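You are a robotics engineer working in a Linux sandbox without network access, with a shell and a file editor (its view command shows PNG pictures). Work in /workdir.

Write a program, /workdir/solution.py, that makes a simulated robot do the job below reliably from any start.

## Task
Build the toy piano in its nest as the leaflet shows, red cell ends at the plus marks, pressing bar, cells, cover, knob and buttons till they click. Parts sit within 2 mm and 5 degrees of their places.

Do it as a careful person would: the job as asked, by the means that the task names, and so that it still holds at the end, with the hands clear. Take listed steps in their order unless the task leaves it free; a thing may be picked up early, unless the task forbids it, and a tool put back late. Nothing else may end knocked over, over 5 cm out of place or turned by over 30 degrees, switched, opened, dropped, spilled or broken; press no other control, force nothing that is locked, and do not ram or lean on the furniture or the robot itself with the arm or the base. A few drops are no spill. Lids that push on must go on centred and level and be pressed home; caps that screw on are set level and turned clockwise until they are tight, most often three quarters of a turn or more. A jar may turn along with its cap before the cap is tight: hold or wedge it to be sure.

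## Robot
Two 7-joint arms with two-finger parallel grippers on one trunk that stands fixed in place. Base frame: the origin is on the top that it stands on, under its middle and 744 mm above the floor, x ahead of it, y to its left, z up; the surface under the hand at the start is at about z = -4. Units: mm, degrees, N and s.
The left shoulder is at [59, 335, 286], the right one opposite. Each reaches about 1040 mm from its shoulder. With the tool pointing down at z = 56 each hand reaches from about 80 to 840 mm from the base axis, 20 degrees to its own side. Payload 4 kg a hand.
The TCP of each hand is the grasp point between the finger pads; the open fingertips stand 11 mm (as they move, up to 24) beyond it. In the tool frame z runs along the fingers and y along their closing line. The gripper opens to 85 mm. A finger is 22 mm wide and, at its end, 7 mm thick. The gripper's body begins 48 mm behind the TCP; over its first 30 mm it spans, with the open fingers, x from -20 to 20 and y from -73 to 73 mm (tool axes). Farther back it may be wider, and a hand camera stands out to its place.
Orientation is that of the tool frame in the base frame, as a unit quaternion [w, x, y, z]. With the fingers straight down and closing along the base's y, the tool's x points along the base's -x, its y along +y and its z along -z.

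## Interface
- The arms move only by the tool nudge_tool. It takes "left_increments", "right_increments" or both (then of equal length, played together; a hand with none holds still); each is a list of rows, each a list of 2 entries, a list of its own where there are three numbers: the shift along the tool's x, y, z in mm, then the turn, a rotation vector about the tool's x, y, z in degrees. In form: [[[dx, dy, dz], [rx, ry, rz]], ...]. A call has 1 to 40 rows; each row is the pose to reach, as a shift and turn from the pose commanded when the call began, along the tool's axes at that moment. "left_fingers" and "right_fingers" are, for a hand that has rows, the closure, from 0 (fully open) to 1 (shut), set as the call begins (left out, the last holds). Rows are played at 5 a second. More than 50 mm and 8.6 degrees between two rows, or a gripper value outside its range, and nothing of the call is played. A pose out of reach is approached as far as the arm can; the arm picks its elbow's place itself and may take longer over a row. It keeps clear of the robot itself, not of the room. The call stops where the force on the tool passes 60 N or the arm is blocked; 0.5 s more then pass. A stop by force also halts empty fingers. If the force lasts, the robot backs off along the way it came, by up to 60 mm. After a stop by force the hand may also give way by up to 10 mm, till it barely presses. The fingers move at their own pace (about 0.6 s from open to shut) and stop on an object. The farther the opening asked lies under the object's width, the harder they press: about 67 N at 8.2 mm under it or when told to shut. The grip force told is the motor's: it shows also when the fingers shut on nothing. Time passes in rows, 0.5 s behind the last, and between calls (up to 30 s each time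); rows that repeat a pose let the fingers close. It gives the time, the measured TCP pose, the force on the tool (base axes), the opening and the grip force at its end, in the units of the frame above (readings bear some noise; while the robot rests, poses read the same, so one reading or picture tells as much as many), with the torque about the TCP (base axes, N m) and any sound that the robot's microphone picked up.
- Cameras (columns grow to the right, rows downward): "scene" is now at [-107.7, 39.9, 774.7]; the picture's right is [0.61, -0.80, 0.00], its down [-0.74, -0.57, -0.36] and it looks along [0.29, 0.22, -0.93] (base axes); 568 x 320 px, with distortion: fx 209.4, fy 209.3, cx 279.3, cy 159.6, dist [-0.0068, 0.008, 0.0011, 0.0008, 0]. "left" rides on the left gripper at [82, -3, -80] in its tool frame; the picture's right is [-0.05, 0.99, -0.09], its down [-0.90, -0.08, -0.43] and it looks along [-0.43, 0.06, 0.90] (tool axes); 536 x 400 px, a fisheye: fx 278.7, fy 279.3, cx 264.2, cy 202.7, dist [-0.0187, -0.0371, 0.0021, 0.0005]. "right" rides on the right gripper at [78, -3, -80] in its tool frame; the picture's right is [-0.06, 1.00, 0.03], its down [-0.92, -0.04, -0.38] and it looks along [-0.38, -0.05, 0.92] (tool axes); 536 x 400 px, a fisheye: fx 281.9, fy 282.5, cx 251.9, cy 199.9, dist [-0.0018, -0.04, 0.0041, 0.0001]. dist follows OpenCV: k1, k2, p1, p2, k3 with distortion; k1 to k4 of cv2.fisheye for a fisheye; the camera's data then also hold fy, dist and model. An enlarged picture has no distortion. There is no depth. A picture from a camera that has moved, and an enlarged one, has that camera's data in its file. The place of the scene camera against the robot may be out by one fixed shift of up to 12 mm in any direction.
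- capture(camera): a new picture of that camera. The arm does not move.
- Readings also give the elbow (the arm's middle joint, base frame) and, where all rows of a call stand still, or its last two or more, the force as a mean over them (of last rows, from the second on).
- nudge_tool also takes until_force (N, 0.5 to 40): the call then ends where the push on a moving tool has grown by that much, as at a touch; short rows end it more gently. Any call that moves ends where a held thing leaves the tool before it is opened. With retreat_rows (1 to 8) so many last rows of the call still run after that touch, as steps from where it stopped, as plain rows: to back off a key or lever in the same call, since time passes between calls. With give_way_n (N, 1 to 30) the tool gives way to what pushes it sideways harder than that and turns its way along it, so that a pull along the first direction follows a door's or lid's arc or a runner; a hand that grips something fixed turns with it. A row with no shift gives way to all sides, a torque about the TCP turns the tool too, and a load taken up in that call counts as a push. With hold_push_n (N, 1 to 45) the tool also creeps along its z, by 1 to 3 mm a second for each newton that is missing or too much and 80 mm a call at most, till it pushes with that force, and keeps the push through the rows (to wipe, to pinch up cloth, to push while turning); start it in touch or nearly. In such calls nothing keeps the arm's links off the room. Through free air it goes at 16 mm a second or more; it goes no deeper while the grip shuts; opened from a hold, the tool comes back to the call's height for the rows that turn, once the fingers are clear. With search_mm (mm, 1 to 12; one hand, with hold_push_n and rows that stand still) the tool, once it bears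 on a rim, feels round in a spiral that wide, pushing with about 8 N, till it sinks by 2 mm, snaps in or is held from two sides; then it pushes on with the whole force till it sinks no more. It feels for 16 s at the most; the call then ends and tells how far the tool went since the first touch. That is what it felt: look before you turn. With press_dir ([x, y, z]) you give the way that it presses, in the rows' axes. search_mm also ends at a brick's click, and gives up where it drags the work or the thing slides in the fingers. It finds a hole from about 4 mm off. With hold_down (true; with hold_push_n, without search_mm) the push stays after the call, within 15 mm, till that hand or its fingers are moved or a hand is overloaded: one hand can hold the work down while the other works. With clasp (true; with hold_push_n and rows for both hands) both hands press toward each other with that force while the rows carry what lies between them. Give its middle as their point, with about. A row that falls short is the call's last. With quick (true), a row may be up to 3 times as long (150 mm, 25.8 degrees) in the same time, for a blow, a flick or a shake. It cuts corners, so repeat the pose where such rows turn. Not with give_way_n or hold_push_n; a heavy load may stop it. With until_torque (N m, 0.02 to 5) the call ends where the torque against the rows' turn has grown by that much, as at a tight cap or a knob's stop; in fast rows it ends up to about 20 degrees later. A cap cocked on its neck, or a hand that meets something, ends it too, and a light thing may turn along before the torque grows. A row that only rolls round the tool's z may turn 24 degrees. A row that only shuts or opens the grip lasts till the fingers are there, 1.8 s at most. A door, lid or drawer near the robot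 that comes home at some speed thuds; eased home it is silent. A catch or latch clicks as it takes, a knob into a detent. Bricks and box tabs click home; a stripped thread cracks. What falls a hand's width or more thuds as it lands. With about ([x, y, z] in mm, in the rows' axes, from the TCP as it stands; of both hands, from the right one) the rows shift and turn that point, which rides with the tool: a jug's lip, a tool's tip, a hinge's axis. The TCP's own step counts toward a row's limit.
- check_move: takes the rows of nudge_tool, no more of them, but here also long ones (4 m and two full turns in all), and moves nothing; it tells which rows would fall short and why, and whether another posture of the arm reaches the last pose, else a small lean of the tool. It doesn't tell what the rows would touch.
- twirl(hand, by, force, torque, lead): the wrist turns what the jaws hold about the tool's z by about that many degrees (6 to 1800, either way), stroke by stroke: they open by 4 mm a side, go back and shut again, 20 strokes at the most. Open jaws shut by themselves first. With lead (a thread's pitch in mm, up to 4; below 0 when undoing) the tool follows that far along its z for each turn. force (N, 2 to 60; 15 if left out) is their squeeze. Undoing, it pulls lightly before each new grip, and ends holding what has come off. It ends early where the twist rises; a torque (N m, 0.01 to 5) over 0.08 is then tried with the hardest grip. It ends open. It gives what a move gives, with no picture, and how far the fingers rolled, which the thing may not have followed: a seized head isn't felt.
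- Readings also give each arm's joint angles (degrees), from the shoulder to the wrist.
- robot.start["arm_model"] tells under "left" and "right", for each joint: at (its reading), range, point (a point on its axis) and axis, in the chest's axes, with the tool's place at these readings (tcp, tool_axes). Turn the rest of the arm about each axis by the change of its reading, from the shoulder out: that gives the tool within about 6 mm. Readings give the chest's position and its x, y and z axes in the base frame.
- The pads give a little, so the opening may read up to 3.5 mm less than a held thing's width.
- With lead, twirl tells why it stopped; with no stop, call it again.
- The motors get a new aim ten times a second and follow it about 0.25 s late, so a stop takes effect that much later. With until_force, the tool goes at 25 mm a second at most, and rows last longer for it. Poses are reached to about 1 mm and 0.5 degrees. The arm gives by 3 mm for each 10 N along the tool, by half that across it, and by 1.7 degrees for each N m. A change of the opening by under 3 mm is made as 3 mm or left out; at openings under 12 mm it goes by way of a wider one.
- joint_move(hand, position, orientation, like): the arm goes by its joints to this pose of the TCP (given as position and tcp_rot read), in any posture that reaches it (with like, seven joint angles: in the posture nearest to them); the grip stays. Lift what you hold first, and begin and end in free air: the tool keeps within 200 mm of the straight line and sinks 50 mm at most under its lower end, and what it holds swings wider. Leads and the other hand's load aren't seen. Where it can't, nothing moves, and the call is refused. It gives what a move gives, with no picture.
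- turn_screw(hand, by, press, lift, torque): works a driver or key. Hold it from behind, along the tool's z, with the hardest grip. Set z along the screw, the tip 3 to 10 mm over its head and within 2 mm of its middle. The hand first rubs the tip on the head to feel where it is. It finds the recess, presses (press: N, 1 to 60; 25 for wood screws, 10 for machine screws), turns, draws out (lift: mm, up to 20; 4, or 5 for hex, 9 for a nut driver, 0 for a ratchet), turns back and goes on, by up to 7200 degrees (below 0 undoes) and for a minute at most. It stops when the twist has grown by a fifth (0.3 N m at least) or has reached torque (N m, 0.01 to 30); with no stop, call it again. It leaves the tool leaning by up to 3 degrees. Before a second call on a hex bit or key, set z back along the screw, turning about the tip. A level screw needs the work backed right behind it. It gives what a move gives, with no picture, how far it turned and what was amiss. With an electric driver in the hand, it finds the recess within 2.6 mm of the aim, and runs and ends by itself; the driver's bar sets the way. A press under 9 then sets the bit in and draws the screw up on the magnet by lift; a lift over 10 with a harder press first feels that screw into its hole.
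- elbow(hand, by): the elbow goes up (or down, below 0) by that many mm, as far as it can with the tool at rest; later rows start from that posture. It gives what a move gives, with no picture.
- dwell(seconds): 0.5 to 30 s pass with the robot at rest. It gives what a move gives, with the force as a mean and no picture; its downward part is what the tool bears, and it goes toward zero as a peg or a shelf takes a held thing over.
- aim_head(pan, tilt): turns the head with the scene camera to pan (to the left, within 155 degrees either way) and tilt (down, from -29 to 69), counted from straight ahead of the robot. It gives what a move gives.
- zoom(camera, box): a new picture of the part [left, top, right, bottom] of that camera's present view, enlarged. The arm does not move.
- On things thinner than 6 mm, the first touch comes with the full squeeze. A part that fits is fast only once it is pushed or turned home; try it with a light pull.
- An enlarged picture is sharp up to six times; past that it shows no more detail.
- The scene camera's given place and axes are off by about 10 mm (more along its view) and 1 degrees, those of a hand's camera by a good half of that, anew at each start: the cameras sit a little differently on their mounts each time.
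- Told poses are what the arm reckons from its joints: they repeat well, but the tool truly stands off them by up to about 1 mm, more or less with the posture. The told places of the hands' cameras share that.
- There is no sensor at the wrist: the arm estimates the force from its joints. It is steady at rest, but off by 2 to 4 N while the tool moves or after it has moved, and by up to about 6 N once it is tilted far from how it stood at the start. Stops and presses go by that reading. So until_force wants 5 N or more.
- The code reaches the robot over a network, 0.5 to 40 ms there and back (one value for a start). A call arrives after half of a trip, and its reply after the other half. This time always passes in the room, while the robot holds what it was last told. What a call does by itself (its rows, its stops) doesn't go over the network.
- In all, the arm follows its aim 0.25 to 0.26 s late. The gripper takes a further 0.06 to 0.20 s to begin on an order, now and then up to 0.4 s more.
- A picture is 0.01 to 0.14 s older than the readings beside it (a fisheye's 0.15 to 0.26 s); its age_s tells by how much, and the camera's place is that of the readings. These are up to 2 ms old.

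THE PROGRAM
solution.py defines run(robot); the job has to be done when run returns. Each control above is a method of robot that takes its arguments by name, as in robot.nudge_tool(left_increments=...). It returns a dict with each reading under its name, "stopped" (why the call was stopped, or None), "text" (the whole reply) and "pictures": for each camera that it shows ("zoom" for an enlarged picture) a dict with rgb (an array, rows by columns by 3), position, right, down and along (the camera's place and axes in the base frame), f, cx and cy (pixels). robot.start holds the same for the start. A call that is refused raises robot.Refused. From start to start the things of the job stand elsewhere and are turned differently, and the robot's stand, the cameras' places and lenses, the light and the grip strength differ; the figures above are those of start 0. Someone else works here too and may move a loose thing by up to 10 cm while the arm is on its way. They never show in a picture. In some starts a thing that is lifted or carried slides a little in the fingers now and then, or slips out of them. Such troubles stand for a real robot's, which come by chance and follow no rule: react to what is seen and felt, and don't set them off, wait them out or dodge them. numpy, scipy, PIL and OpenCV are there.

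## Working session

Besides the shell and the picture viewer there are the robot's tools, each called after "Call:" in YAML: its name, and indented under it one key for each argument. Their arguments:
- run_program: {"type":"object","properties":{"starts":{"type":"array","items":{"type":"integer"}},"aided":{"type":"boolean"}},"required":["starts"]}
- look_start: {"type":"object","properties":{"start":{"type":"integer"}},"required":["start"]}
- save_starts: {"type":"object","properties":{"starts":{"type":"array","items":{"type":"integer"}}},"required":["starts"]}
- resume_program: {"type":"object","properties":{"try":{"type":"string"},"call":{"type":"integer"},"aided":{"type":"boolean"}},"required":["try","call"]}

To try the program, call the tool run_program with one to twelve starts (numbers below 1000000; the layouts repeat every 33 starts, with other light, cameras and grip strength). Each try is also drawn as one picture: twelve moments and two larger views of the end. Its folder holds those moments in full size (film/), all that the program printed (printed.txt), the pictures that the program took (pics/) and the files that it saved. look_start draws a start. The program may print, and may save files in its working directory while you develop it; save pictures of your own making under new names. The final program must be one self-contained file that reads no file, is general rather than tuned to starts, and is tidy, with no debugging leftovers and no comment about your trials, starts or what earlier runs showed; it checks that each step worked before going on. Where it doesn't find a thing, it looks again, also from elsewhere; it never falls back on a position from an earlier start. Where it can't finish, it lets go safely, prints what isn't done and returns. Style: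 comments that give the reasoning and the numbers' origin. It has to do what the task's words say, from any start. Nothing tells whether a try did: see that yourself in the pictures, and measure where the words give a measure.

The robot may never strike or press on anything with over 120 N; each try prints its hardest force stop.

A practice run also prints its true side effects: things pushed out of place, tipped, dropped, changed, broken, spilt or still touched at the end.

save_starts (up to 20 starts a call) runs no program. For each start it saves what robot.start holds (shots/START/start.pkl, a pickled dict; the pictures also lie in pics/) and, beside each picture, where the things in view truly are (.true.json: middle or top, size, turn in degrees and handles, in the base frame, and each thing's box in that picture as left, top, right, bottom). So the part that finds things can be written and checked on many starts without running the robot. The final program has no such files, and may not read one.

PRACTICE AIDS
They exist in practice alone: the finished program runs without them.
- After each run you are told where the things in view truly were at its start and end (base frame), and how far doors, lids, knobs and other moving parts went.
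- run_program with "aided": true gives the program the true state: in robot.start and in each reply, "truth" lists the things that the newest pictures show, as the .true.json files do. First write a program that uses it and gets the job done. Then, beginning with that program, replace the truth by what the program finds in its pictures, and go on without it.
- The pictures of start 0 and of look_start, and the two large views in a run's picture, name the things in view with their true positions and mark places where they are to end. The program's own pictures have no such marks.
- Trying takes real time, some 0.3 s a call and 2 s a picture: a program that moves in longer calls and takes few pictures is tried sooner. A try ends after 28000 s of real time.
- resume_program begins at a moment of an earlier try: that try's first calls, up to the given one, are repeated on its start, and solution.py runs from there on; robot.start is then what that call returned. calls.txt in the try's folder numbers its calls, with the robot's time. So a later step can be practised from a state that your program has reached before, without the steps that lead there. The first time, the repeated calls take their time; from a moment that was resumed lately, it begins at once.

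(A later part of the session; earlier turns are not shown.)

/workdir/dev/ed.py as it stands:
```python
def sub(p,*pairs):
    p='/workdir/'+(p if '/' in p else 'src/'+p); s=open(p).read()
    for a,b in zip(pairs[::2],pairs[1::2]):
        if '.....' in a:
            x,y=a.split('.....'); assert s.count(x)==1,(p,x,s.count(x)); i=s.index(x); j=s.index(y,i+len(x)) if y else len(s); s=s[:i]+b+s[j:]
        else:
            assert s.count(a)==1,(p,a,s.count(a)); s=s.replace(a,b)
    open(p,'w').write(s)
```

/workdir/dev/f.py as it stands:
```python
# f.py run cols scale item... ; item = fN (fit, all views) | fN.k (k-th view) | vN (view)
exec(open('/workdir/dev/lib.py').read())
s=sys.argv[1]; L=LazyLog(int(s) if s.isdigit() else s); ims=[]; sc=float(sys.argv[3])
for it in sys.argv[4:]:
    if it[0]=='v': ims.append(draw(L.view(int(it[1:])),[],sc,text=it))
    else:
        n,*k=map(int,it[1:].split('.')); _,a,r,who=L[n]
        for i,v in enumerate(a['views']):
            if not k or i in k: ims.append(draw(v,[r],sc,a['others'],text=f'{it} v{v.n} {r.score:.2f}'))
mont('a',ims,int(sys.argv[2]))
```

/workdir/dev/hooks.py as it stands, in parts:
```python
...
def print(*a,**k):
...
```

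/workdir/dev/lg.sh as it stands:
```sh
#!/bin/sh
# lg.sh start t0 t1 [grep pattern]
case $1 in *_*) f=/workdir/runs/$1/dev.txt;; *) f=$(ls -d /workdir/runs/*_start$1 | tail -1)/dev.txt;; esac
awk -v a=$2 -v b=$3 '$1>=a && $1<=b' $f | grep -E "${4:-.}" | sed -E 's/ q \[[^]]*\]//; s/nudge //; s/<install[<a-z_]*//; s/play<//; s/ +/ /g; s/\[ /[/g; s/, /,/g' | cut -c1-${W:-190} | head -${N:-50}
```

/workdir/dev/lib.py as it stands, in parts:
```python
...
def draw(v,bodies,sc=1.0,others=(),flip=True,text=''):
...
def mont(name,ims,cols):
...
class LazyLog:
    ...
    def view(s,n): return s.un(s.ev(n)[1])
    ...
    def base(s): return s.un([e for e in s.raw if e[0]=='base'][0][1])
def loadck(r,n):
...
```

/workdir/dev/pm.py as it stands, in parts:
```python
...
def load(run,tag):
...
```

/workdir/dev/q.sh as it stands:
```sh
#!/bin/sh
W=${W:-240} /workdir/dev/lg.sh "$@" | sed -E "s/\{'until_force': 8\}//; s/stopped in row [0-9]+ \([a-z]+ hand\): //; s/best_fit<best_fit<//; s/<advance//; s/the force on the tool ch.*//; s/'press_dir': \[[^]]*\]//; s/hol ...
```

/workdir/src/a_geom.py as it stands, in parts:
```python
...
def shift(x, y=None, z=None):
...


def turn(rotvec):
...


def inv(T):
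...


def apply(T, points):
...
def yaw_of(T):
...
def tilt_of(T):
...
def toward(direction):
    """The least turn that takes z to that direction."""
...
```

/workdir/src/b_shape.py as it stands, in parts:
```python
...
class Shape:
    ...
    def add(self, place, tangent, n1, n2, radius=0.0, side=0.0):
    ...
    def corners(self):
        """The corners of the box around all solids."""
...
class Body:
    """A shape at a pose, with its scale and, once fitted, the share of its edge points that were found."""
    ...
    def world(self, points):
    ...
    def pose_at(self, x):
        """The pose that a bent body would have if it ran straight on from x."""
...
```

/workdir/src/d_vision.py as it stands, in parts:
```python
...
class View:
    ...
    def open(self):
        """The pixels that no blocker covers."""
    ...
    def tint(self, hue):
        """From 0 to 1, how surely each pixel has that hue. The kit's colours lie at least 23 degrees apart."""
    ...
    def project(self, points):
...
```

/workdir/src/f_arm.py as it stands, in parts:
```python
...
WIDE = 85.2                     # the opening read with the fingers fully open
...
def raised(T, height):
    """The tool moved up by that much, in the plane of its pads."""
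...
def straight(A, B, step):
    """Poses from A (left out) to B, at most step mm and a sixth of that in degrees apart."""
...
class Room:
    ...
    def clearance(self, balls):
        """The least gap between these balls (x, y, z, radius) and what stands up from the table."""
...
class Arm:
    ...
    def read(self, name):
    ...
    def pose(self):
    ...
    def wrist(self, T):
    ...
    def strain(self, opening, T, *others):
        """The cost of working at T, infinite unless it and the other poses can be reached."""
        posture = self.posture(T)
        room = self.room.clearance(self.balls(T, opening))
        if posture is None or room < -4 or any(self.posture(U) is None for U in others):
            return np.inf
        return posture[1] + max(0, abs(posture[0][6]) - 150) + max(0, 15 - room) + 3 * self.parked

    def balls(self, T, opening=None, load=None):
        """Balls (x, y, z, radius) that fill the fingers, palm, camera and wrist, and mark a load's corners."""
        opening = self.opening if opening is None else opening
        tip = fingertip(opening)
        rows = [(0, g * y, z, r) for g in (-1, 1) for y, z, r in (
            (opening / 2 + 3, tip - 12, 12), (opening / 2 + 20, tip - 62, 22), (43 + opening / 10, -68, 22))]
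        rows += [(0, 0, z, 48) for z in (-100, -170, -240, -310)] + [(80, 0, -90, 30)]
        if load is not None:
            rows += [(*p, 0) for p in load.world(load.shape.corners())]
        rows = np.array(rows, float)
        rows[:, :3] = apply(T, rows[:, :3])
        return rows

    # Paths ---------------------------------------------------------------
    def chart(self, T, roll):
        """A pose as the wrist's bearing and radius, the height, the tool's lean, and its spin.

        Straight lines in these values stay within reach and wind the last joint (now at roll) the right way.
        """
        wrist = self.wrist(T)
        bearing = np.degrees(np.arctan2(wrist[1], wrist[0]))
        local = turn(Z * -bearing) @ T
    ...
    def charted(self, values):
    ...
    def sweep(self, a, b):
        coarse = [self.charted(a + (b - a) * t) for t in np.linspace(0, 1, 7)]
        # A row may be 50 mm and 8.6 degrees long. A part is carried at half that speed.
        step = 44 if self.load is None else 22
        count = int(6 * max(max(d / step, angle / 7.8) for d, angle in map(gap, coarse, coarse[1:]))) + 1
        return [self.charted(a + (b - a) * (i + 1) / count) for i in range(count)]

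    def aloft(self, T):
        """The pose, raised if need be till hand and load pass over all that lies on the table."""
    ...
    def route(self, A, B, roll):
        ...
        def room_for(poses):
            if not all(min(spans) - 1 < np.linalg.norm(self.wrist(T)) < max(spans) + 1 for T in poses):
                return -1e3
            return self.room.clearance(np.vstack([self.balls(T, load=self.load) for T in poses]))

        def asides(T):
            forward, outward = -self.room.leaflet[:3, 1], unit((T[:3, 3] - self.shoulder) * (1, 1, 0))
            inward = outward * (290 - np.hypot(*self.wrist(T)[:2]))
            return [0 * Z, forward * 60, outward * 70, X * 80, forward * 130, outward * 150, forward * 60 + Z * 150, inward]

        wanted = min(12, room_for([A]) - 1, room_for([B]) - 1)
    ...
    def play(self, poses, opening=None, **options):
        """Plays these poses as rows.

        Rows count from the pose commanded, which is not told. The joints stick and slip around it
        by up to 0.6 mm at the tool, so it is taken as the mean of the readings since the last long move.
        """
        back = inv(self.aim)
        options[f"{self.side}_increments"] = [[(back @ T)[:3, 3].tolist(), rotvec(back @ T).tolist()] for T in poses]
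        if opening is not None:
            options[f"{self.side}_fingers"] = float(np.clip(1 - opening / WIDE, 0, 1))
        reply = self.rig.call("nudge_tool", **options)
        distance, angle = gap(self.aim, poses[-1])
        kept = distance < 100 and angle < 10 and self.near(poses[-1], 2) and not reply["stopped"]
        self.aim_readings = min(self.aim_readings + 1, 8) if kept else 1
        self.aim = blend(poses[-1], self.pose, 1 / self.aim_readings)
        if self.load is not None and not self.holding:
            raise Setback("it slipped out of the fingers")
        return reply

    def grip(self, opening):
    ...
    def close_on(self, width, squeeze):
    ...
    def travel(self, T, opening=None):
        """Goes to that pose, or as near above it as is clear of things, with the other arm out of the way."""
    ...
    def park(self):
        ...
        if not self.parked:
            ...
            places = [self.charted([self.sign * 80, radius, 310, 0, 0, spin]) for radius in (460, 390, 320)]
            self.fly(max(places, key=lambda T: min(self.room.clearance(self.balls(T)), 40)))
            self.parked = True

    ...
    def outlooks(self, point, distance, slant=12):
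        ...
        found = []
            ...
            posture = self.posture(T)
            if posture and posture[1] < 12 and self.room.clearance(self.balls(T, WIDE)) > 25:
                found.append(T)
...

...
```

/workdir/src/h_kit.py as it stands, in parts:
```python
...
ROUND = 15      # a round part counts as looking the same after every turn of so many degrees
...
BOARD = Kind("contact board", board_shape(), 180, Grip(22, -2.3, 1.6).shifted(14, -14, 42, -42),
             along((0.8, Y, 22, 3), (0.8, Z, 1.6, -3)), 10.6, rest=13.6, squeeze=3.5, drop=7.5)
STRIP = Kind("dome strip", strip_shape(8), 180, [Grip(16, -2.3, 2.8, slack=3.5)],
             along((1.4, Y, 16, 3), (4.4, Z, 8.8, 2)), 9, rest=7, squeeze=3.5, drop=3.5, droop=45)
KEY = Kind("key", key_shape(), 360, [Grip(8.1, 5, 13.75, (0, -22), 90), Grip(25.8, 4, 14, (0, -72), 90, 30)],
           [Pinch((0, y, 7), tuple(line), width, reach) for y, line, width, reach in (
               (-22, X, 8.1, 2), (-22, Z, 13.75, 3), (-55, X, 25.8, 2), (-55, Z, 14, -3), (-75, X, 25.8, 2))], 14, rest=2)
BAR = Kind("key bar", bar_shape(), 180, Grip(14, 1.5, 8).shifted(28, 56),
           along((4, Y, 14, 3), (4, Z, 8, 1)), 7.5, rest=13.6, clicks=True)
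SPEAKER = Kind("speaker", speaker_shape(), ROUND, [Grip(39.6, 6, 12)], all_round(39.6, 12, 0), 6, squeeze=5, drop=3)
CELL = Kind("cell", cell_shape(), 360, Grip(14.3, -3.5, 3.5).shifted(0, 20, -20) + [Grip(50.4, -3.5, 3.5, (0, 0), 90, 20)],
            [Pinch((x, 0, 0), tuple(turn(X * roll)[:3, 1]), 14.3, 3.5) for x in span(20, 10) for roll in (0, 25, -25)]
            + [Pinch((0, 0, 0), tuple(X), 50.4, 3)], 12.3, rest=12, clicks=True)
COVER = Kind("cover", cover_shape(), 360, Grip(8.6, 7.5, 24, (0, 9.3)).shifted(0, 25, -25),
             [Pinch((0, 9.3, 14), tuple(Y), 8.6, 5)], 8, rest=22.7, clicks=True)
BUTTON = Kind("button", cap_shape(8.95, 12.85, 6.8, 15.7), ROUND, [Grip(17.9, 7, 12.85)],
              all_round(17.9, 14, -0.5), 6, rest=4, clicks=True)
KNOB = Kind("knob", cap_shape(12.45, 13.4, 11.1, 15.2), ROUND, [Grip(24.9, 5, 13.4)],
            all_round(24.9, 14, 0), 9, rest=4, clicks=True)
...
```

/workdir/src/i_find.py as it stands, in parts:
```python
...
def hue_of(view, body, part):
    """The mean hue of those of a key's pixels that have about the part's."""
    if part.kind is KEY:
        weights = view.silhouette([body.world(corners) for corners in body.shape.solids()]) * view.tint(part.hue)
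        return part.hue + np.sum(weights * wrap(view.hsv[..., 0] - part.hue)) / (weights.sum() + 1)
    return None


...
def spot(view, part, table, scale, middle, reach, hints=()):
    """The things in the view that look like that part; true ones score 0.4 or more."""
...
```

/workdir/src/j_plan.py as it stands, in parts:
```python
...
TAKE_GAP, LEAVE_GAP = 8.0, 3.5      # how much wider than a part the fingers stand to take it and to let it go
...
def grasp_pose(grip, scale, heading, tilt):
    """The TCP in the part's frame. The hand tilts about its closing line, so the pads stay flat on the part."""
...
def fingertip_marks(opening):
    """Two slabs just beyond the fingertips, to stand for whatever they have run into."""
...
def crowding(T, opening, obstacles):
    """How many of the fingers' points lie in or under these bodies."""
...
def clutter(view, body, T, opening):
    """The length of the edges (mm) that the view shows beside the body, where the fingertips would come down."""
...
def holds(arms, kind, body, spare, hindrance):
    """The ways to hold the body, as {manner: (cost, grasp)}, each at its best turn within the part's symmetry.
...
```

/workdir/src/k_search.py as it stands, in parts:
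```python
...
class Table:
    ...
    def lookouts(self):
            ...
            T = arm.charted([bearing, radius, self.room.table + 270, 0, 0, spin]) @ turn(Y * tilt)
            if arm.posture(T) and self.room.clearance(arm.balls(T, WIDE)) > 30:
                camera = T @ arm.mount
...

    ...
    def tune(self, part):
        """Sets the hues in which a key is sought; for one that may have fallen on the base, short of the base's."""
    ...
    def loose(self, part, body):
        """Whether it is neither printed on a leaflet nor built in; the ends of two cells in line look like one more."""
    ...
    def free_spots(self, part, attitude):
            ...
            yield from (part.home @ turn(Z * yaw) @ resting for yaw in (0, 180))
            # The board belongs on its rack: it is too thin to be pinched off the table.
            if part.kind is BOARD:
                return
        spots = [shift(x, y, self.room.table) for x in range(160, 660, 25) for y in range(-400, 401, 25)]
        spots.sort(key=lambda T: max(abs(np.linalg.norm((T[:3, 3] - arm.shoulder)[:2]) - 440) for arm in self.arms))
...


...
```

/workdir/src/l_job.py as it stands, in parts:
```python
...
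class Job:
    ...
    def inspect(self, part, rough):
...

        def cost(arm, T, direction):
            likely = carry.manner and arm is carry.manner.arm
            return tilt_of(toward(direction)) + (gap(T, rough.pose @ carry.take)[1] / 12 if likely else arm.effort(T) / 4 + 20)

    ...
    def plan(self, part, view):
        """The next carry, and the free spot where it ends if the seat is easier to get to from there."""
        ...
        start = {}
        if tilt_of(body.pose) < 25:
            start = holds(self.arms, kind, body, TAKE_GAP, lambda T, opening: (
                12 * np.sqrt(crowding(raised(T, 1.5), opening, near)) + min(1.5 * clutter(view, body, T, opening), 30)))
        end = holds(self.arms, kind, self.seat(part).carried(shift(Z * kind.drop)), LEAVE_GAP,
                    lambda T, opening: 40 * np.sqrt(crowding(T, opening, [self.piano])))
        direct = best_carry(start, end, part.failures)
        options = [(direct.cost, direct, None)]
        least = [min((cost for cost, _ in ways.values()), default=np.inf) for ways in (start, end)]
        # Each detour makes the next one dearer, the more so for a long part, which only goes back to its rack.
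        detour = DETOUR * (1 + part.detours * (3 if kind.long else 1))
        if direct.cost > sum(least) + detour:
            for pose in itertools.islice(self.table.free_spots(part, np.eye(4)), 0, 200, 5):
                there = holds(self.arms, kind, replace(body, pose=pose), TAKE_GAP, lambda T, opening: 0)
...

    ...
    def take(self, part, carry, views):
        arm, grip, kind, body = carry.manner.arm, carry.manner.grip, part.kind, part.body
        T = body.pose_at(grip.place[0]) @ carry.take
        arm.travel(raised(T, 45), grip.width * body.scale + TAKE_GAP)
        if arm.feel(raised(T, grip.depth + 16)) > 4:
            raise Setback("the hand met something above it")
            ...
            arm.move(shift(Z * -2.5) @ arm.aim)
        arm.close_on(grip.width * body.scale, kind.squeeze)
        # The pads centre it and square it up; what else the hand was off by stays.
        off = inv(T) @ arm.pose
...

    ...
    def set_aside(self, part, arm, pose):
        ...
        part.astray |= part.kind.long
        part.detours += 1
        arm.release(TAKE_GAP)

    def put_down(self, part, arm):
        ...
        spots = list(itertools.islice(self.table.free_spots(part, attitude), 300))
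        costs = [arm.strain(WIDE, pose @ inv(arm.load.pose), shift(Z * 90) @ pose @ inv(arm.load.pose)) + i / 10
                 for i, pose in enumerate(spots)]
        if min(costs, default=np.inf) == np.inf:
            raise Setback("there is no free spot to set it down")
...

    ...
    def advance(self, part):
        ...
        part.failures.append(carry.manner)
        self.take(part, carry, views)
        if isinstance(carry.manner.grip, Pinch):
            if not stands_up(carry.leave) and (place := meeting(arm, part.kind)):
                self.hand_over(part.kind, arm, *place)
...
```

```bash
cd /workdir && grep -E "c38[1-5] " runs/018_start25/dev.txt | sed -E 's/.* p \[/p [/' | cut -c1-420; cat > /tmp/t.py <<'EOF'
exec(open('/workdir/dev/lib.py').read())
job=loadck('018_start25',373)
r=job.room
print(r.leaflet[:3,3],yaw_of(r.leaflet), job.piano.pose[:3,3], r.table, r.tallest); print(apply(inv(r.leaflet),[(370.5,431.6,87.6)]))
EOF
python3 /tmp/t.py; cat dev/t8.py
```

```text
p [493.6, 355.4, 35.5] F [0.8, -0.1, 0.4] o 14.0 54.2 q [4, 43, -10, 107, 41, 42, 37]  
p [370.5, 431.6, 87.6] F [5.2, 7.2, 1.6] o 15.5 62.2 q [-16, 28, -1, 120, 7, 40, 9]  
p [390.3, 139.5, 103.2] F [0.6, -0.9, -1.1] o 14.4 56.5 q [20, 35, -14, 102, 7, 57, -7]  
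p [391.1, 139.8, 163.4] F [1.4, -0.2, -1.7] o 14.4 56.3 q [19, 30, -15, 98, 6, 66, -6]  
p [176.5, -78.3, 144.5] F [1.4, -0.7, -0.6] o 14.4 56.1 q [70, 40, -2, 84, -3, 76, -10]  
[503.3  417.82  -6.47] -80.98855845617338 [273.06 381.06   3.67] -6.473686931131349 50.0
[[ -34.41 -129.     94.07]]
# t8.py run ck part : costs of the holds at start and seat
exec(open('/workdir/dev/lib.py').read())
job=loadck(sys.argv[1],int(sys.argv[2]))
for i in sys.argv[3:]:
  part=job.parts[int(i)]; kind=part.kind; body=part.body or job.table.sightings[part.looks][0]; print(part.name,body.middle,job.seat(part).middle)
  start=holds(job.arms,kind,body,TAKE_GAP,lambda T,o:12*np.sqrt(crowding(raised(T,1.5),o,[job.piano])))
  end=holds(job.arms,kind,job.seat(part).carried(shift(Z*kind.drop)),LEAVE_GAP,lambda T,o:40*np.sqrt(crowding(T,o,[job.piano])))
  for n,d in (('start',start),('end',end)): print(' ',n,' '.join('%s%d/%d:%d'%(m.arm.side[0],m.grip.place[0],m.tilt,c[0]) for m,c in sorted(d.items(),key=lambda x:x[1][0])[:40] if m.grip in kind.grips[:1]))
  b=best_carry(start,end,[]); print('  direct',b.cost,b.manner and (b.manner.arm.side,b.manner.grip.place,b.manner.tilt))
```

```bash
cd /workdir && cat > /tmp/e.py <<'EOF'
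exec(open('/workdir/dev/ed.py').read())
sub('f_arm.py',
'room = self.room.clearance(self.balls(T, opening))','room = self.clearance(T, opening)',
'''    # Paths ----''','''    def clearance(self, T, opening=None, load=None):
        """The least gap between the room and the hand, its load or the forearm, which lies above the line to the shoulder."""
        forearm = [(*(self.shoulder + self.wrist(T) * (share, share, 1)), 45) for share in (0.9, 0.8, 0.7)]
        return self.room.clearance(np.vstack([self.balls(T, opening, load), forearm]))

    # Paths ----''',
'''        return [self.charted(a + (b - a) * (i + 1) / count) for i in range(count)]
''','''        # A load that is level at both ends may dip in between.
        return [self.aloft(self.charted(a + (b - a) * (i + 1) / count)) for i in range(count)]
''',
'return self.room.clearance(np.vstack([self.balls(T, load=self.load) for T in poses]))','return min(self.clearance(T, load=self.load) for T in poses)',
'''        back = inv(self.aim)
''','''        back, poses = inv(self.aim), straight(self.aim, poses[0], 49) + poses[1:]
''',
'min(self.room.clearance(self.balls(T)), 40)','min(self.clearance(T), 40)',
'self.room.clearance(self.balls(T, WIDE)) > 25','self.clearance(T, WIDE) > 25')
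sub('k_search.py','self.room.clearance(arm.balls(T, WIDE)) > 30','arm.clearance(T, WIDE) > 30')
EOF
python3 /tmp/e.py; N=70 dev/q.sh 018_start30 600 1000 "TRY.*cell|PLAN cell|SETB|view.*(take|inspect)" | cut -c1-110 | awk '/cell 2/{f=1} f' | head -44
```

```text
 652.9 TRY ck401 cell 2 
 657.5 view 142 right look_from<inspect
 657.5 PLAN cell 2 [358.15 -297.12 4.62] tilt 2 left Grip [0 0] 14.3 180 0 28 
 678.0 view 143 left take
 681.3 SETBACK cell 2: the fingers met something beside it
 684.1 TRY ck414 cell 2 
 704.8 view 144 right look_from<inspect
 704.8 PLAN cell 2 [357.94 -296.06 3.92] tilt 1 right Grip [0 0] 14.3 180 10 25 
 709.7 view 145 right take
 735.4 TRY ck440 cell 3 
 739.4 view 150 right look_from<inspect
 739.4 PLAN cell 3 [389.41 -177.61 12.7 ] tilt 1 right Grip [0 0] 14.3 0 0 30 
 744.7 view 151 right take
 749.5 SETBACK cell 3: the fingers closed to 20.4 mm with 92 N on a part 13.5 mm wide
 752.1 TRY ck450 cell 3 
 770.6 view 152 left look_from<inspect
 770.6 PLAN cell 3 [389.74 -177.6 12.19] tilt 1 left Grip [0 0] 14.3 180 0 30 
 775.8 view 153 left take
 781.2 SETBACK cell 3: the fingers closed to 20.4 mm with 92 N on a part 13.5 mm wide
 783.8 TRY ck463 cell 3 
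 791.0 view 154 left look_from<inspect
 791.0 PLAN cell 3 [390.05 -177.17 12.52] tilt 1 left Grip [0 0] 14.3 0 0 40 
 796.0 view 155 left take
 801.0 SETBACK cell 3: the fingers closed to 20.1 mm with 91 N on a part 13.5 mm wide
 803.6 TRY ck474 cell 3 
 821.3 view 156 right look_from<inspect
 821.3 PLAN cell 3 [390.14 -177.03 12.05] tilt 1 right Grip [0 0] 14.3 180 0 38 
 826.5 view 157 right take
 831.3 SETBACK cell 3: the fingers closed to 20.1 mm with 92 N on a part 13.5 mm wide
 833.9 TRY ck487 cell 3 
 836.4 view 158 right look_from<inspect
 836.4 PLAN cell 3 [390.68 -176.61 12.06] tilt 1 right Grip [0 0] 14.3 180 10 51 
 841.4 view 159 right take
 846.0 SETBACK cell 3: the fingers closed to 20.1 mm with 92 N on a part 13.5 mm wide
 848.8 TRY ck497 cell 3 astray
 859.2 PLAN cell 3 [391.24 -176.41 12.79] tilt 0 right Pinch [0 0 0] 14.3 90 0 0 
 867.3 view 163 right take
 872.6 SETBACK cell 3: the fingers closed to 20.1 mm with 92 N on a part 13.5 mm wide
 875.2 TRY ck511 cell 3 astray
 885.6 PLAN cell 3 [392.01 -176.1 12.51] tilt 1 right Pinch [0 0 0] 50.4 -90 0 0 
 896.0 view 167 right take
 916.3 TRY ck531 cell 3 astray
 929.7 PLAN cell 3 [359.38 -27.88 2.18] tilt 1 left Grip [0 0] 14.3 0 10 27 
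 950.5 view 171 left take
```

```bash
cd /workdir && cat > /tmp/t.py <<'EOF'
exec(open('/workdir/dev/lib.py').read())
import re
ims=[]
for r in ('018_start30','018_start6','018_start9','018_start10','018_start15'):
    L=LazyLog(r); done=set()
    for l in open('runs/%s/dev.txt'%r):
        m=re.search(r'fit#(\d+) take',l)
        if m: f=int(m.group(1))
        m=re.search(r'fit#(\d+) best_fit<best_fit<inspect',l)
        if m: f0=int(m.group(1))
        if 'PLAN' in l: plan=l
        if 'SETBACK cell' in l and l.split(':')[0][-1] not in done:
            done.add(l.split(':')[0][-1]); print(r,' '.join(plan.split()[2:]),l.split(':')[1][:30], L.base.pose[2,3]-10.6)
            for k in (f0,f):
                _,a,b,_=L[k]; v=a['views'][0]; uv,d=v.project(b.middle); h=int(42*v.f/d)
                im=cv2.getRectSubPix(v.rgb[:,:,::-1].copy(),(2*h,2*h),tuple(map(float,uv))); im=cv2.resize(im,(290,290),interpolation=cv2.INTER_CUBIC)[::-1,::-1].copy()
                cv2.putText(im,r[9:]+' '+l.split(':')[0][-1],(3,14),0,0.5,(0,255,255),1); ims.append(im)
mont('a',ims,4)
EOF
python3 /tmp/t.py
```

```text
018_start30 cell 2 [ 358.15 -297.12 4.62] tilt 2 left Grip [0 0] 14.3 180 0 28  the fingers met something bes -3.4643722905146843
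018_start30 cell 3 [ 389.41 -177.61 12.7 ] tilt 1 right Grip [0 0] 14.3 0 0 30  the fingers closed to 20.4 mm -3.4643722905146843
018_start6 cell 2 [ 383. -495.77 6.96] tilt 0 right Grip [0 0] 14.3 0 0 30  the fingers met something bes -5.186474774501749
018_start9 cell 3 [365.66 -13.47 10.75] tilt 1 right Grip [0 0] 14.3 0 0 30  the fingers met something bes 0.061943412766879646
018_start10 cell 2 [383.1 -65.97 4.1 ] tilt 1 left Grip [0 0] 14.3 0 0 30  the fingers met something bes -7.669376284613065
018_start15 cell 1 [ 408.88 -135.54 9.05] tilt 0 left Grip [0 0] 14.3 0 0 30  the fingers met something bes -3.3849598439117763
018_start15 cell 3 [470.02 -1.19 8.12] tilt 1 left Grip [0 0] 14.3 180 10 59  the fingers met something bes -3.3849598439117763
```

View /workdir/v/a.png

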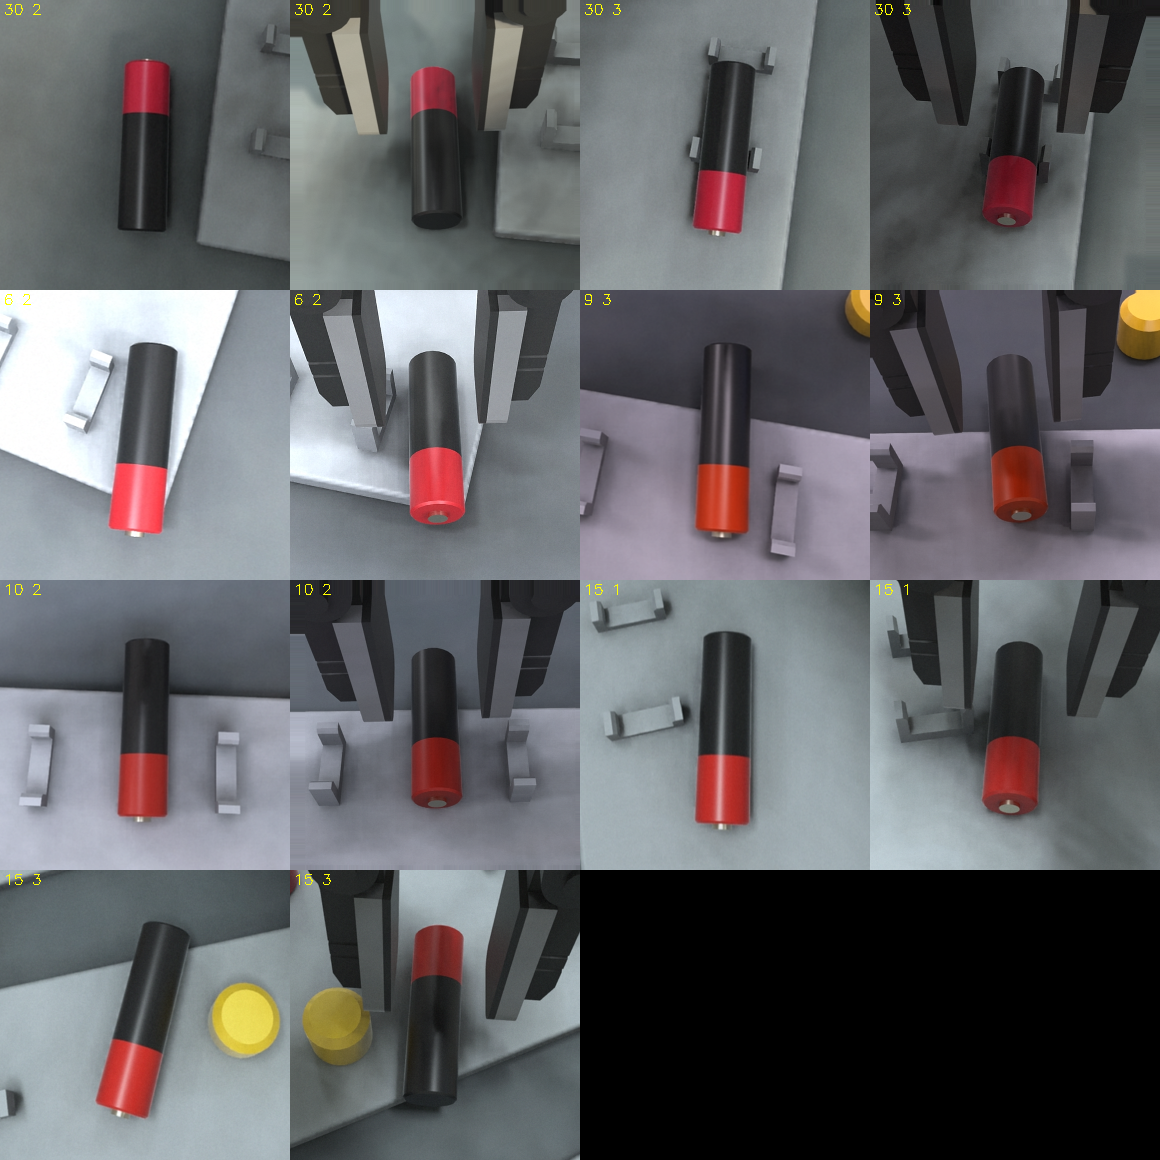

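```bash
cd /workdir && cat > /tmp/t.py <<'EOF'
exec(open('/workdir/dev/lib.py').read())
import re
K={'cell':CELL,'speaker':SPEAKER,'button':BUTTON,'knob':KNOB,'key':KEY,'cover':COVER,'bar':BAR,'board':BOARD,'strip':STRIP}
out={}
for d in sorted(glob.glob('runs/01[678]_*')):
    r=os.path.basename(d); L=LazyLog(r); cur=None; seen=set(); f0=None
    for l in open(d+'/dev.txt'):
        m=re.search(r'fit#(\d+) (best_fit<)*inspect',l)
        if m: f0=int(m.group(1))
        if 'TRY' in l: cur=None; f0=None
        m=re.search(r'PLAN (.*?) \[.*?(left|right) Grip \[(.*?)\] (\S+) (\S+) (\S+)',l)
        if m and m.group(1) not in seen and f0:
            name=m.group(1); seen.add(name); k=[K[w] for w in name.split() if w in K][-1]
            _,a,b,_=L[f0]; place=tuple(map(float,m.group(3).split()))
            g=replace([g for g in k.grips if g.width==float(m.group(4))][0],place=place)
            cs=[clutter(a['views'][0],b,b.pose@turn(Z*y)@grasp_pose(g,b.scale,int(m.group(5)),int(m.group(6))),g.width*b.scale+8) for y in range(0,min(360,180 if k.repeat==ROUND else 360),k.repeat)]
            cur=[int(min(cs)),'']; out.setdefault(k.name,[]).append(cur)
        if 'SETBACK' in l and cur and ('beside' in l or 'closed to' in l): cur[1]='!'
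    del L
for k,v in out.items(): print(k,len(v),' '.join('%d%s'%tuple(c) for c in sorted(v) if c[0]>3 or c[1]))
EOF
python3 /tmp/t.py
```

```text
contact board 25 8 12 12 23 23 24 24 25 26 26 27 27 27 28 31 31 32 34 35 40 47 52 58 95
dome strip 24 0!
key 185 0! 4 4 4 5 5 5 8 8 8 9 9 9 11 11 11 12 15 15 16 17 17 17 18 19 20 20 20 21 21 22 22 22 23 23 23 23 23 23 23 23 24 24 24 24 24 25 25 25 25 25 25 25 25 25 25 26 26 27 28 28 28 28! 30 32 35 35 37 38 38 39 41
key bar 22 11 23 23 23 23 23 23 24 24 24 24 24 24 24 28 30 31 34 46 47 48
speaker 22 0!
cell 65 0! 5 7 8 10 12 13 14! 16 19 20! 21 21 25 25 26 27 28 29 29 30 30 30! 31 31! 33 36! 37! 37! 38 45 45! 48! 49! 60 60! 62! 68! 85! 93! 102!
cover 22 
knob 22 8
button 66 4 7 11 24
```

```bash
cd /workdir && cat > /tmp/e.py <<'EOF'
exec(open('/workdir/dev/ed.py').read())
sub('l_job.py','''        if tilt_of(body.pose) < 25:
.....        end = holds(''','''        if tilt_of(body.pose) < 25:
            # The edges beside a long part are mostly those of its rack, well below it.
            start = holds(self.arms, kind, body, TAKE_GAP, lambda T, opening: (
                12 * np.sqrt(crowding(raised(T, 1.5), opening, near))
                + min(1.5 * clutter(view, body, T, opening), 30 if kind.long else 100)))
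''',
'''        arm.close_on(grip.width * body.scale, kind.squeeze)
''','''        try:
            arm.close_on(width, kind.squeeze)
        finally:
            if arm.opening > width + 3:
                part.bumps.append(Body(fingertip_marks(arm.opening), raised(arm.pose, 5)))
''',
'''        T = body.pose_at(grip.place[0]) @ carry.take
        arm.travel(raised(T, 45), grip.width * body.scale + TAKE_GAP)
''','''        T, width = body.pose_at(grip.place[0]) @ carry.take, grip.width * body.scale
        arm.travel(raised(T, 45), width + TAKE_GAP)
''')
EOF
python3 /tmp/e.py; N=60 dev/q.sh 018_start29 100 300 "TRY|PLAN|SETB|FALL|STOP|reach|close_on|joint|set_aside" | cut -c1-200; N=20 dev/q.sh 018_start29 400 700 "TRY.*green|PLAN green|SETB|spot.*green key" | cut -c1-150
```

```text
 131.4 TRY ck48 contact board 
 138.7 PLAN contact board [347.32 436.32 9.39] tilt 0 left Grip [14 0] 22 0 0 30 ('ASIDE',array([285. ,-150. ,-4.68]))
 155.6 c57 l grip<close_on<take 3 p [345.8,449.6,31.6] F [0.2,1.7,-0.2] o 20.5 34.0 
 159.5 c58 l fly<travel<set_aside 17 p [412.9,319.7,83.7] F [0.6,2.1,-1.6] o 20.5 33.8 
 161.2 c59 l fly<travel<set_aside 17 p [432.8,230.7,84.0] F [-1.7,-0.1,-3.3] o 15.5 0.0 STOP the held thing left the tool; the commanded pose is now the measured one {'stopped in row 7 (left hand)': '
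 161.2 SETBACK contact board: it slipped out of the fingers
 163.6 TRY ck61 contact board astray
 179.8 FALLEN #42 contact board [22,21,20] sc 0.92 n 730 [414.43 240.61 1.91] up [0. -0.02 -1. ] cpu 4 [([414.0,240.0,2.0],180)]
 179.8 PLAN contact board [414.43 240.61 1.91] tilt 179 left Pinch [0. 0. 0.8] 22 -90 0 45 
 196.4 c75 l grip<close_on<take 3 p [416.5,241.9,26.0] F [1.2,4.5,12.0] o 20.1 26.0 
 217.0 c81 r grip<close_on<hand_over 3 p [371.2,-43.6,194.9] F [-4.0,-1.0,1.0] o 20.8 34.2 
 221.0 SETBACK contact board: there is no free spot to set it down
 227.0 c84 r move<feel<let_go 22  p [371.7,-43.4,69.2] F [-4.5,1.2,-0.5] o 20.5 33.2 STOP 
 229.8 TRY ck86 contact board astray
 248.9 FALLEN #50 contact board [26,25,24] sc 0.35 n 1551 [390.67 14.09 12.93] up [0.08 -0.82 0.57] cpu 3 [([391.0,14.0,13.0],55)]
 248.9 PLAN contact board [390.67 14.09 12.93] tilt 55 right Pinch [0. 0. 0.8] 1.6 90 0 77 
 266.6 c101 r grip<close_on<take 3 p [396.9,20.5,39.9] F [-1.3,0.3,0.0] o 1.6 81.1 
 287.9 c107 l grip<close_on<hand_over 3 p [433.7,33.6,191.7] F [-0.7,-0.8,2.3] o 20.1 25.4 
 413.2 SETBACK dome strip: the fingers met something beside it
 567.3 SETBACK orange key: it slipped out of the fingers
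 660.9 TRY ck306 green key 
 668.5 spot 88 green key 0.20[-27 490] 0.25[-27 490]
 668.5 SETBACK green key: it is not where it was thought to be
 668.5 TRY ck310 green key 
 675.0 spot 91 green key 0.83[-26 490]
 678.3 spot 92 green key 0.24[-27 490]
 678.3 spot 93 green key 0.21[-26 490]
 678.3 SETBACK green key: it is not where it was thought to be
 678.3 TRY ck317 green key 
 690.6 spot 96 green key 0.85[-26 491]
```

```bash
cd /workdir && N=20 dev/q.sh 018_start6 200 400 "TRY.*orange|PLAN orange|SETB|spot.*orange key" | cut -c1-150; N=20 dev/q.sh 018_start15 300 500 "TRY.*teal|PLAN teal|SETB|spot.*teal key" | cut -c1-150; t=$(grep -m1 "SETBACK teal" runs/018_start15/dev.txt | awk '{print int($1)}'); N=20 dev/q.sh 018_start15 $((t-8)) $((t+1)) | cut -c1-150; python3 dev/f.py 018_start29 3 0.75 v88 v91 v92
```

```text
 264.4 TRY ck134 orange key 
 288.1 spot 51 orange key 0.78[305 206] 0.78[305 206]
 288.1 spot 52 orange key 0.91[305 206] 0.87[305 206] 0.31[367 81] 0.91[305 206]
 288.1 SETBACK orange key: it is not where it was thought to be
 288.1 TRY ck141 orange key 
 291.5 spot 53 orange key 0.93[306 206] 0.93[306 206]
 291.5 spot 53 orange key 0.93[306 206]
 291.5 PLAN orange key [306.06 205.42 5.64] tilt 1 right Grip [0 -22] 8.1 90 0 30 
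 375.8 TRY ck211 teal key 
 380.4 spot 79 teal key 0.91[491 557] 0.86[491 558]
 380.4 spot 79 teal key 0.86[491 558]
 380.4 PLAN teal key [491.02 557.5 7.35] tilt 1 left Grip [0 -22] 8.1 90 0 30 
 390.7 SETBACK teal key: the fingers closed to 0.0 mm with 62 N on a part 8.3 mm wide
 393.4 TRY ck221 teal key 
 400.7 spot 81 teal key 0.61[448 588]
 400.7 spot 81 teal key 0.62[448 588]
 400.7 PLAN teal key [448.59 588.41 7.33] tilt 3 left Grip [0 -22] 8.1 270 0 48 
 383.9 c214 l fly<travel<take 9 p [507.8,540.8,75.0] F [-0.3,0.9,0.9] o 16.8 0.0 
 385.8 c215 l move<feel<take 7  p [507.1,541.6,54.9] F [-0.6,-0.6,0.3] o 16.8 0.0 
 385.8 view 80 left take
 385.8 fit#157 take [79,80] sc 0.90 n 617 d [-0. -0.1 0.32] [-0. 0. 0.] s 1.030
 385.8 fit#158 take [79,80] sc 0.91 n 616 d [0.15 0.05 0.08] [0.28 -1.03 0.05] s 1.030
 385.8 fit#159 take [80] sc 0.89 n 313 d [-0.01 -0.05 -0.07] [-0.03 -0.08 0.01] s 1.030
 387.5 c217 l move<feel<take 5  p [507.9,542.5,44.1] F [-0.4,1.2,0.1] o 16.8 0.0 
 389.4 c218 l move<feel<take 7  p [507.7,542.5,30.0] F [-2.3,0.0,-0.4] o 16.8 0.0 
 390.7 c219 l grip<close_on<take 3 p [507.7,542.5,30.0] F [-2.4,0.0,-0.4] o 0.0 61.7 
 390.7 SETBACK teal key: the fingers closed to 0.0 mm with 62 N on a part 8.3 mm wide
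```

View /workdir/v/a.png

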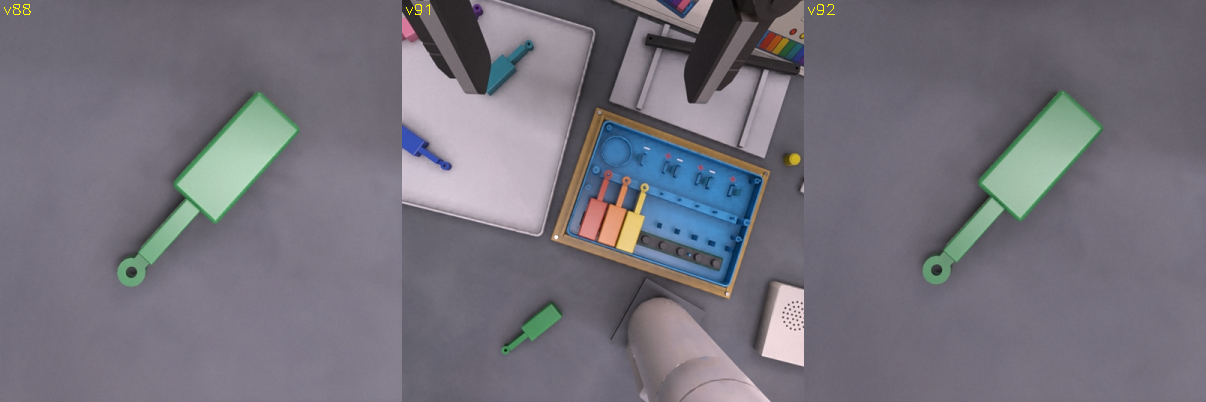

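```bash
cd /workdir && cat > /tmp/t.py <<'EOF'
exec(open('/workdir/dev/lib.py').read())
L=LazyLog('018_start6'); job=loadck('018_start6',134); part=job.parts[3]; job.table.tune(part)
print(job.table.hue_shift, np.sort(np.round(job.table.key_hues)), part.hue)
for n in (51,52,53):
    v=L.view(n); print(n,[(round(b.score,2),round(b.hue,1),job.table.loose(part,b)) for b in spot(v,part,job.room.table,job.piano.scale,np.array([306,206,5.]),30)])
mont('a',[draw(L.view(n),[],0.6) for n in (51,52,53)],3)
EOF
python3 /tmp/t.py; t=$(grep -m1 "TRY.*cover" runs/018_start13/dev.txt | awk '{print int($1)}'); N=70 dev/q.sh 018_start13 $t $((t+260)) "TRY|PLAN|SETB|FALL|STOP|reach|close_on|joint|set_aside" | cut -c1-170
```

```text
-1 [  3.   3.  21.  21.  48.  48.  48.  48. 129. 129. 181. 223. 271. 337.] 25
51 [(0.78, np.float64(38.0), True)]
52 [(0.91, np.float64(31.2), True)]
53 [(0.93, np.float64(30.7), True)]
 698.8 TRY ck440 cover 
 713.6 PLAN cover [83.94 163.29 22.32] tilt 1 right Grip [0. 9.3] 8.6 180 30 64 
 730.7 c450 r grip<close_on<take 3 p [80.5,152.7,54.0] F [0.2,0.4,1.0] o 9.7 66.7 
 730.7 SETBACK cover: the right hand has no free way
 732.9 c451 r move<feel<let_go 8  p [80.2,152.8,53.9] F [-1.3,0.1,1.6] o 9.7 66.7 STOP 
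 735.8 TRY ck453 cover astray
 747.0 FALLEN #325 cover [158,157,156] sc 0.96 n 2784 [83.64 161.99 22.11] up [0. -0. 1.] cpu 2 [([84.0,164.0,21.0],0)]
 747.0 PLAN cover [83.64 161.99 22.11] tilt 0 right Pinch [0. 9.3 14. ] 8.6 90 0 0 
 762.9 c466 r grip<close_on<take 3 p [86.4,154.4,54.2] F [0.4,0.1,1.2] o 9.7 67.1 
 762.9 SETBACK cover: there is no free spot to set it down
 766.1 c467 r move<feel<let_go 8  p [86.2,154.5,54.2] F [-0.1,-0.6,1.2] o 9.7 66.0 STOP 
 768.8 TRY ck469 cover astray
 779.6 FALLEN #333 cover [162,161,160] sc 0.96 n 2784 [83.68 162.07 21.9 ] up [0. -0. 1.] cpu 2 [([84.0,164.0,21.0],0)]
 779.6 PLAN cover [83.68 162.07 21.9 ] tilt 0 right Pinch [0. 9.3 14. ] 8.6 -90 0 15 
 794.6 c482 r grip<close_on<take 3 p [86.0,154.0,54.5] F [0.3,0.1,1.6] o 9.7 66.5 
 794.6 SETBACK cover: there is no free spot to set it down
 797.7 c483 r move<feel<let_go 8  p [86.0,154.1,54.5] F [0.3,-0.2,0.9] o 9.7 66.2 STOP 
 800.4 TRY ck485 cover astray
 810.1 FALLEN #341 cover [166,165,164] sc 0.94 n 2782 [83.95 161.5 22.34] up [0. -0. 1.] cpu 2 [([84.0,163.0,21.0],0)]
 810.1 PLAN cover [83.95 161.5 22.34] tilt 0 right Pinch [0. 9.3 14. ] 8.6 -90 20 37 
 824.2 c497 r grip<close_on<take 3 p [92.5,155.9,53.1] F [0.4,0.0,0.9] o 9.7 67.3 
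 824.2 SETBACK cover: there is no free spot to set it down
 827.3 c498 r move<feel<let_go 8  p [92.5,155.9,53.1] F [-0.2,0.4,1.2] o 9.7 66.7 STOP 
 830.0 TRY ck500 cover astray
 839.7 FALLEN #349 cover [170,169,168] sc 0.95 n 2782 [83.78 161.65 22.24] up [0. -0. 1.] cpu 2 [([84.0,163.0,21.0],0)]
 839.7 PLAN cover [83.78 161.65 22.24] tilt 0 left Grip [0. 9.3] 8.6 180 30 102 
 851.3 SETBACK cover: the left hand has no free way
 851.3 TRY ck508 cover astray
 868.7 c512 joint l fly<travel<look_from 0 p [82.7,141.4,269.3] F [-0.6,2.8,-0.7] o 85.3 0.0 
 877.9 c517 joint l fly<travel<look_from 0 p [-28.7,198.2,228.3] F [-0.3,-2.0,-1.1] o 85.3 0.0 
 882.4 FALLEN #353 cover [173,172,171] sc 0.91 n 2784 [85.06 162.1 22.05] up [0. 0. 1.] cpu 2 [([84.0,163.0,21.0],0)]
 882.4 PLAN cover [85.06 162.1 22.05] tilt 0 right Pinch [0. 9.3 14. ] 8.6 90 20 55 
 913.9 c530 r grip<close_on<take 3 p [80.7,151.8,53.0] F [1.8,0.4,0.8] o 9.7 66.9 
 913.9 SETBACK cover: there is no free spot to set it down
 917.0 c531 r move<feel<let_go 8  p [80.5,151.8,53.0] F [1.0,1.1,0.8] o 9.7 67.0 STOP 
 919.7 TRY ck533 cover astray
 935.3 FALLEN #361 cover [177,176,175] sc 0.83 n 2782 [84.18 161.33 22.09] up [0.01 0.01 1. ] cpu 2 [([85.0,163.0,21.0],0)]
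 935.3 PLAN cover [84.18 161.33 22.09] tilt 1 right Grip [0. 9.3] 8.6 180 30 118 
 952.0 c547 r grip<close_on<take 3 p [81.1,151.3,54.2] F [1.5,-0.5,1.0] o 9.7 67.0 
```

View /workdir/v/a.png

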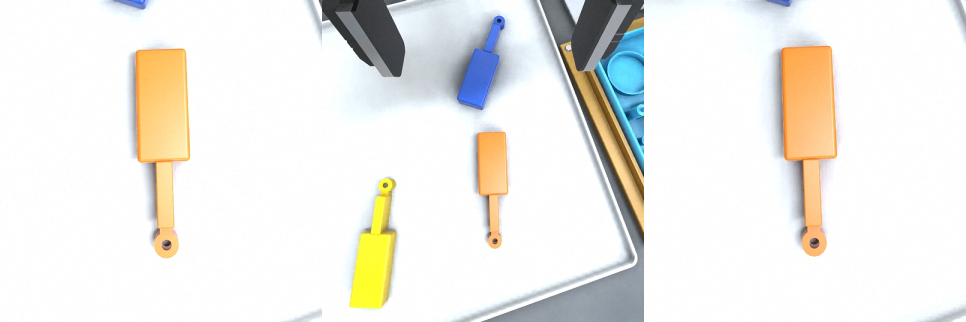

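```bash
cd /workdir && cat > /tmp/e.py <<'EOF'
exec(open('/workdir/dev/ed.py').read())
sub('i_find.py','''    """The mean hue of those of a key's pixels that have about the part's."""
''','''    """The mean hue of those of a key's pixels that have about the part's. Overexposed, orange turns yellow."""
''','''* view.tint(part.hue)
''','''* view.tint(part.hue)
        weights = weights * np.where(view.smooth.max(2) < 245, 1, 0.02)
''')
sub('f_arm.py','''            rows += [(*p, 0) for p in load.world(load.shape.corners())]
''','''            corners = load.world(load.shape.corners())
            rows += [(*p, 0) for p in np.linspace(corners[:4], corners[4:], 5).reshape(-1, 3)]
''',"and mark a load's corners.","and mark a load's edges.",
'''            return [0 * Z, forward * 60, outward * 70, X * 80, forward * 130, outward * 150, forward * 60 + Z * 150, inward]
''','''            return [0 * Z, forward * 60, forward * 130, forward * 60 + Z * 150, outward * 70, outward * 150, inward, X * 80, X * 190]
''')
sub('k_search.py','''            # The board belongs on its rack: it is too thin to be pinched off the table.
            if part.kind is BOARD:
                return
''','')
sub('l_job.py','''        part.detours += 1
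''','',
'''        if direct.cost > sum(least) + detour:
''','''        if direct.cost > sum(least) + detour and (kind is not BOARD or direct.cost > 400):
''',
'''        # Each detour makes the next one dearer, the more so for a long part, which only goes back to its rack.
''','''        # Each detour makes the next one dearer, the more so for a long part, which mostly goes back to its rack.
        # The thin board is hard to get off the bare table, so it goes there only as a last resort.
''',
'''        self.take(part, carry, views)
''','''        self.take(part, carry, views)
        part.detours += isinstance(carry.manner.grip, Pinch) or aside is not None
''',
'''        costs = [arm.strain(WIDE, pose @ inv(arm.load.pose), shift(Z * 90) @ pose @ inv(arm.load.pose)) + i / 10
                 for i, pose in enumerate(spots)]
''','''        costs = [arm.strain(WIDE, pose @ inv(arm.load.pose), shift(Z * 90) @ pose @ inv(arm.load.pose))
                 + i / 10 + 200 * (part.kind is BOARD and i > 1) for i, pose in enumerate(spots)]
''',
'''        def cost(arm, T, direction):
            likely = carry.manner and arm is carry.manner.arm
            return tilt_of(toward(direction)) + ''','''        # A lamp's reflection can wash out a glossy top, so each look after a miss is from another side.
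        misses = len(self.table.refuted[part.looks])
        sight = turn(X * 14 * min(misses, 1)) @ turn(Z * 137 * misses)

        def cost(arm, T, direction):
            likely = carry.manner and arm is carry.manner.arm
            return tilt_of(sight @ toward(direction)) + ''')
EOF
python3 /tmp/e.py; python3 /tmp/t.py; grep -n "def corners" -A6 src/b_shape.py; grep -hE "out of reach" runs/018_*/dev.txt | sed -E "s/.*(c[0-9]+) [a-z]+ ([lr]) ([a-z_<]+).* p (\[[^]]*\]).* q (\[[^]]*\]).*as far as the arm can': '/\1 \2 \3 \4 \5 /; s/\(1 is at the shoulder\)//g" | cut -c1-220; grep -cE " joint [lr] " runs/018_*/dev.txt | tr '\n' ' '
```

```text
-1 [  3.   3.  21.  21.  48.  48.  48.  48. 129. 129. 181. 223. 271. 337.] 25
51 [(0.78, np.float64(33.1), True)]
52 [(0.91, np.float64(28.1), True)]
53 [(0.93, np.float64(27.4), True)]
99:    def corners(self):
100-        """The corners of the box around all solids."""
101-        if self.bounds is None:
102-            points = np.vstack(self.solids())
103-            self.bounds = np.array(list(itertools.product(*zip(points.min(0), points.max(0)))))
104-        return self.bounds
105-
c371 r fly<travel<insert [542.8, -32.7, 91.2] [175, -76, 91, 87, 82, 87, -79] row 10 (row 10: joint 1 at its end ; short by 8.0 mm and 0.0 degrees)'}
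runs/018_start10/dev.txt:1 runs/018_start13/dev.txt:2 runs/018_start15/dev.txt:1 runs/018_start25/dev.txt:2 runs/018_start29/dev.txt:1 runs/018_start30/dev.txt:0 runs/018_start6/dev.txt:0 runs/018_start9/dev.txt:1 
```

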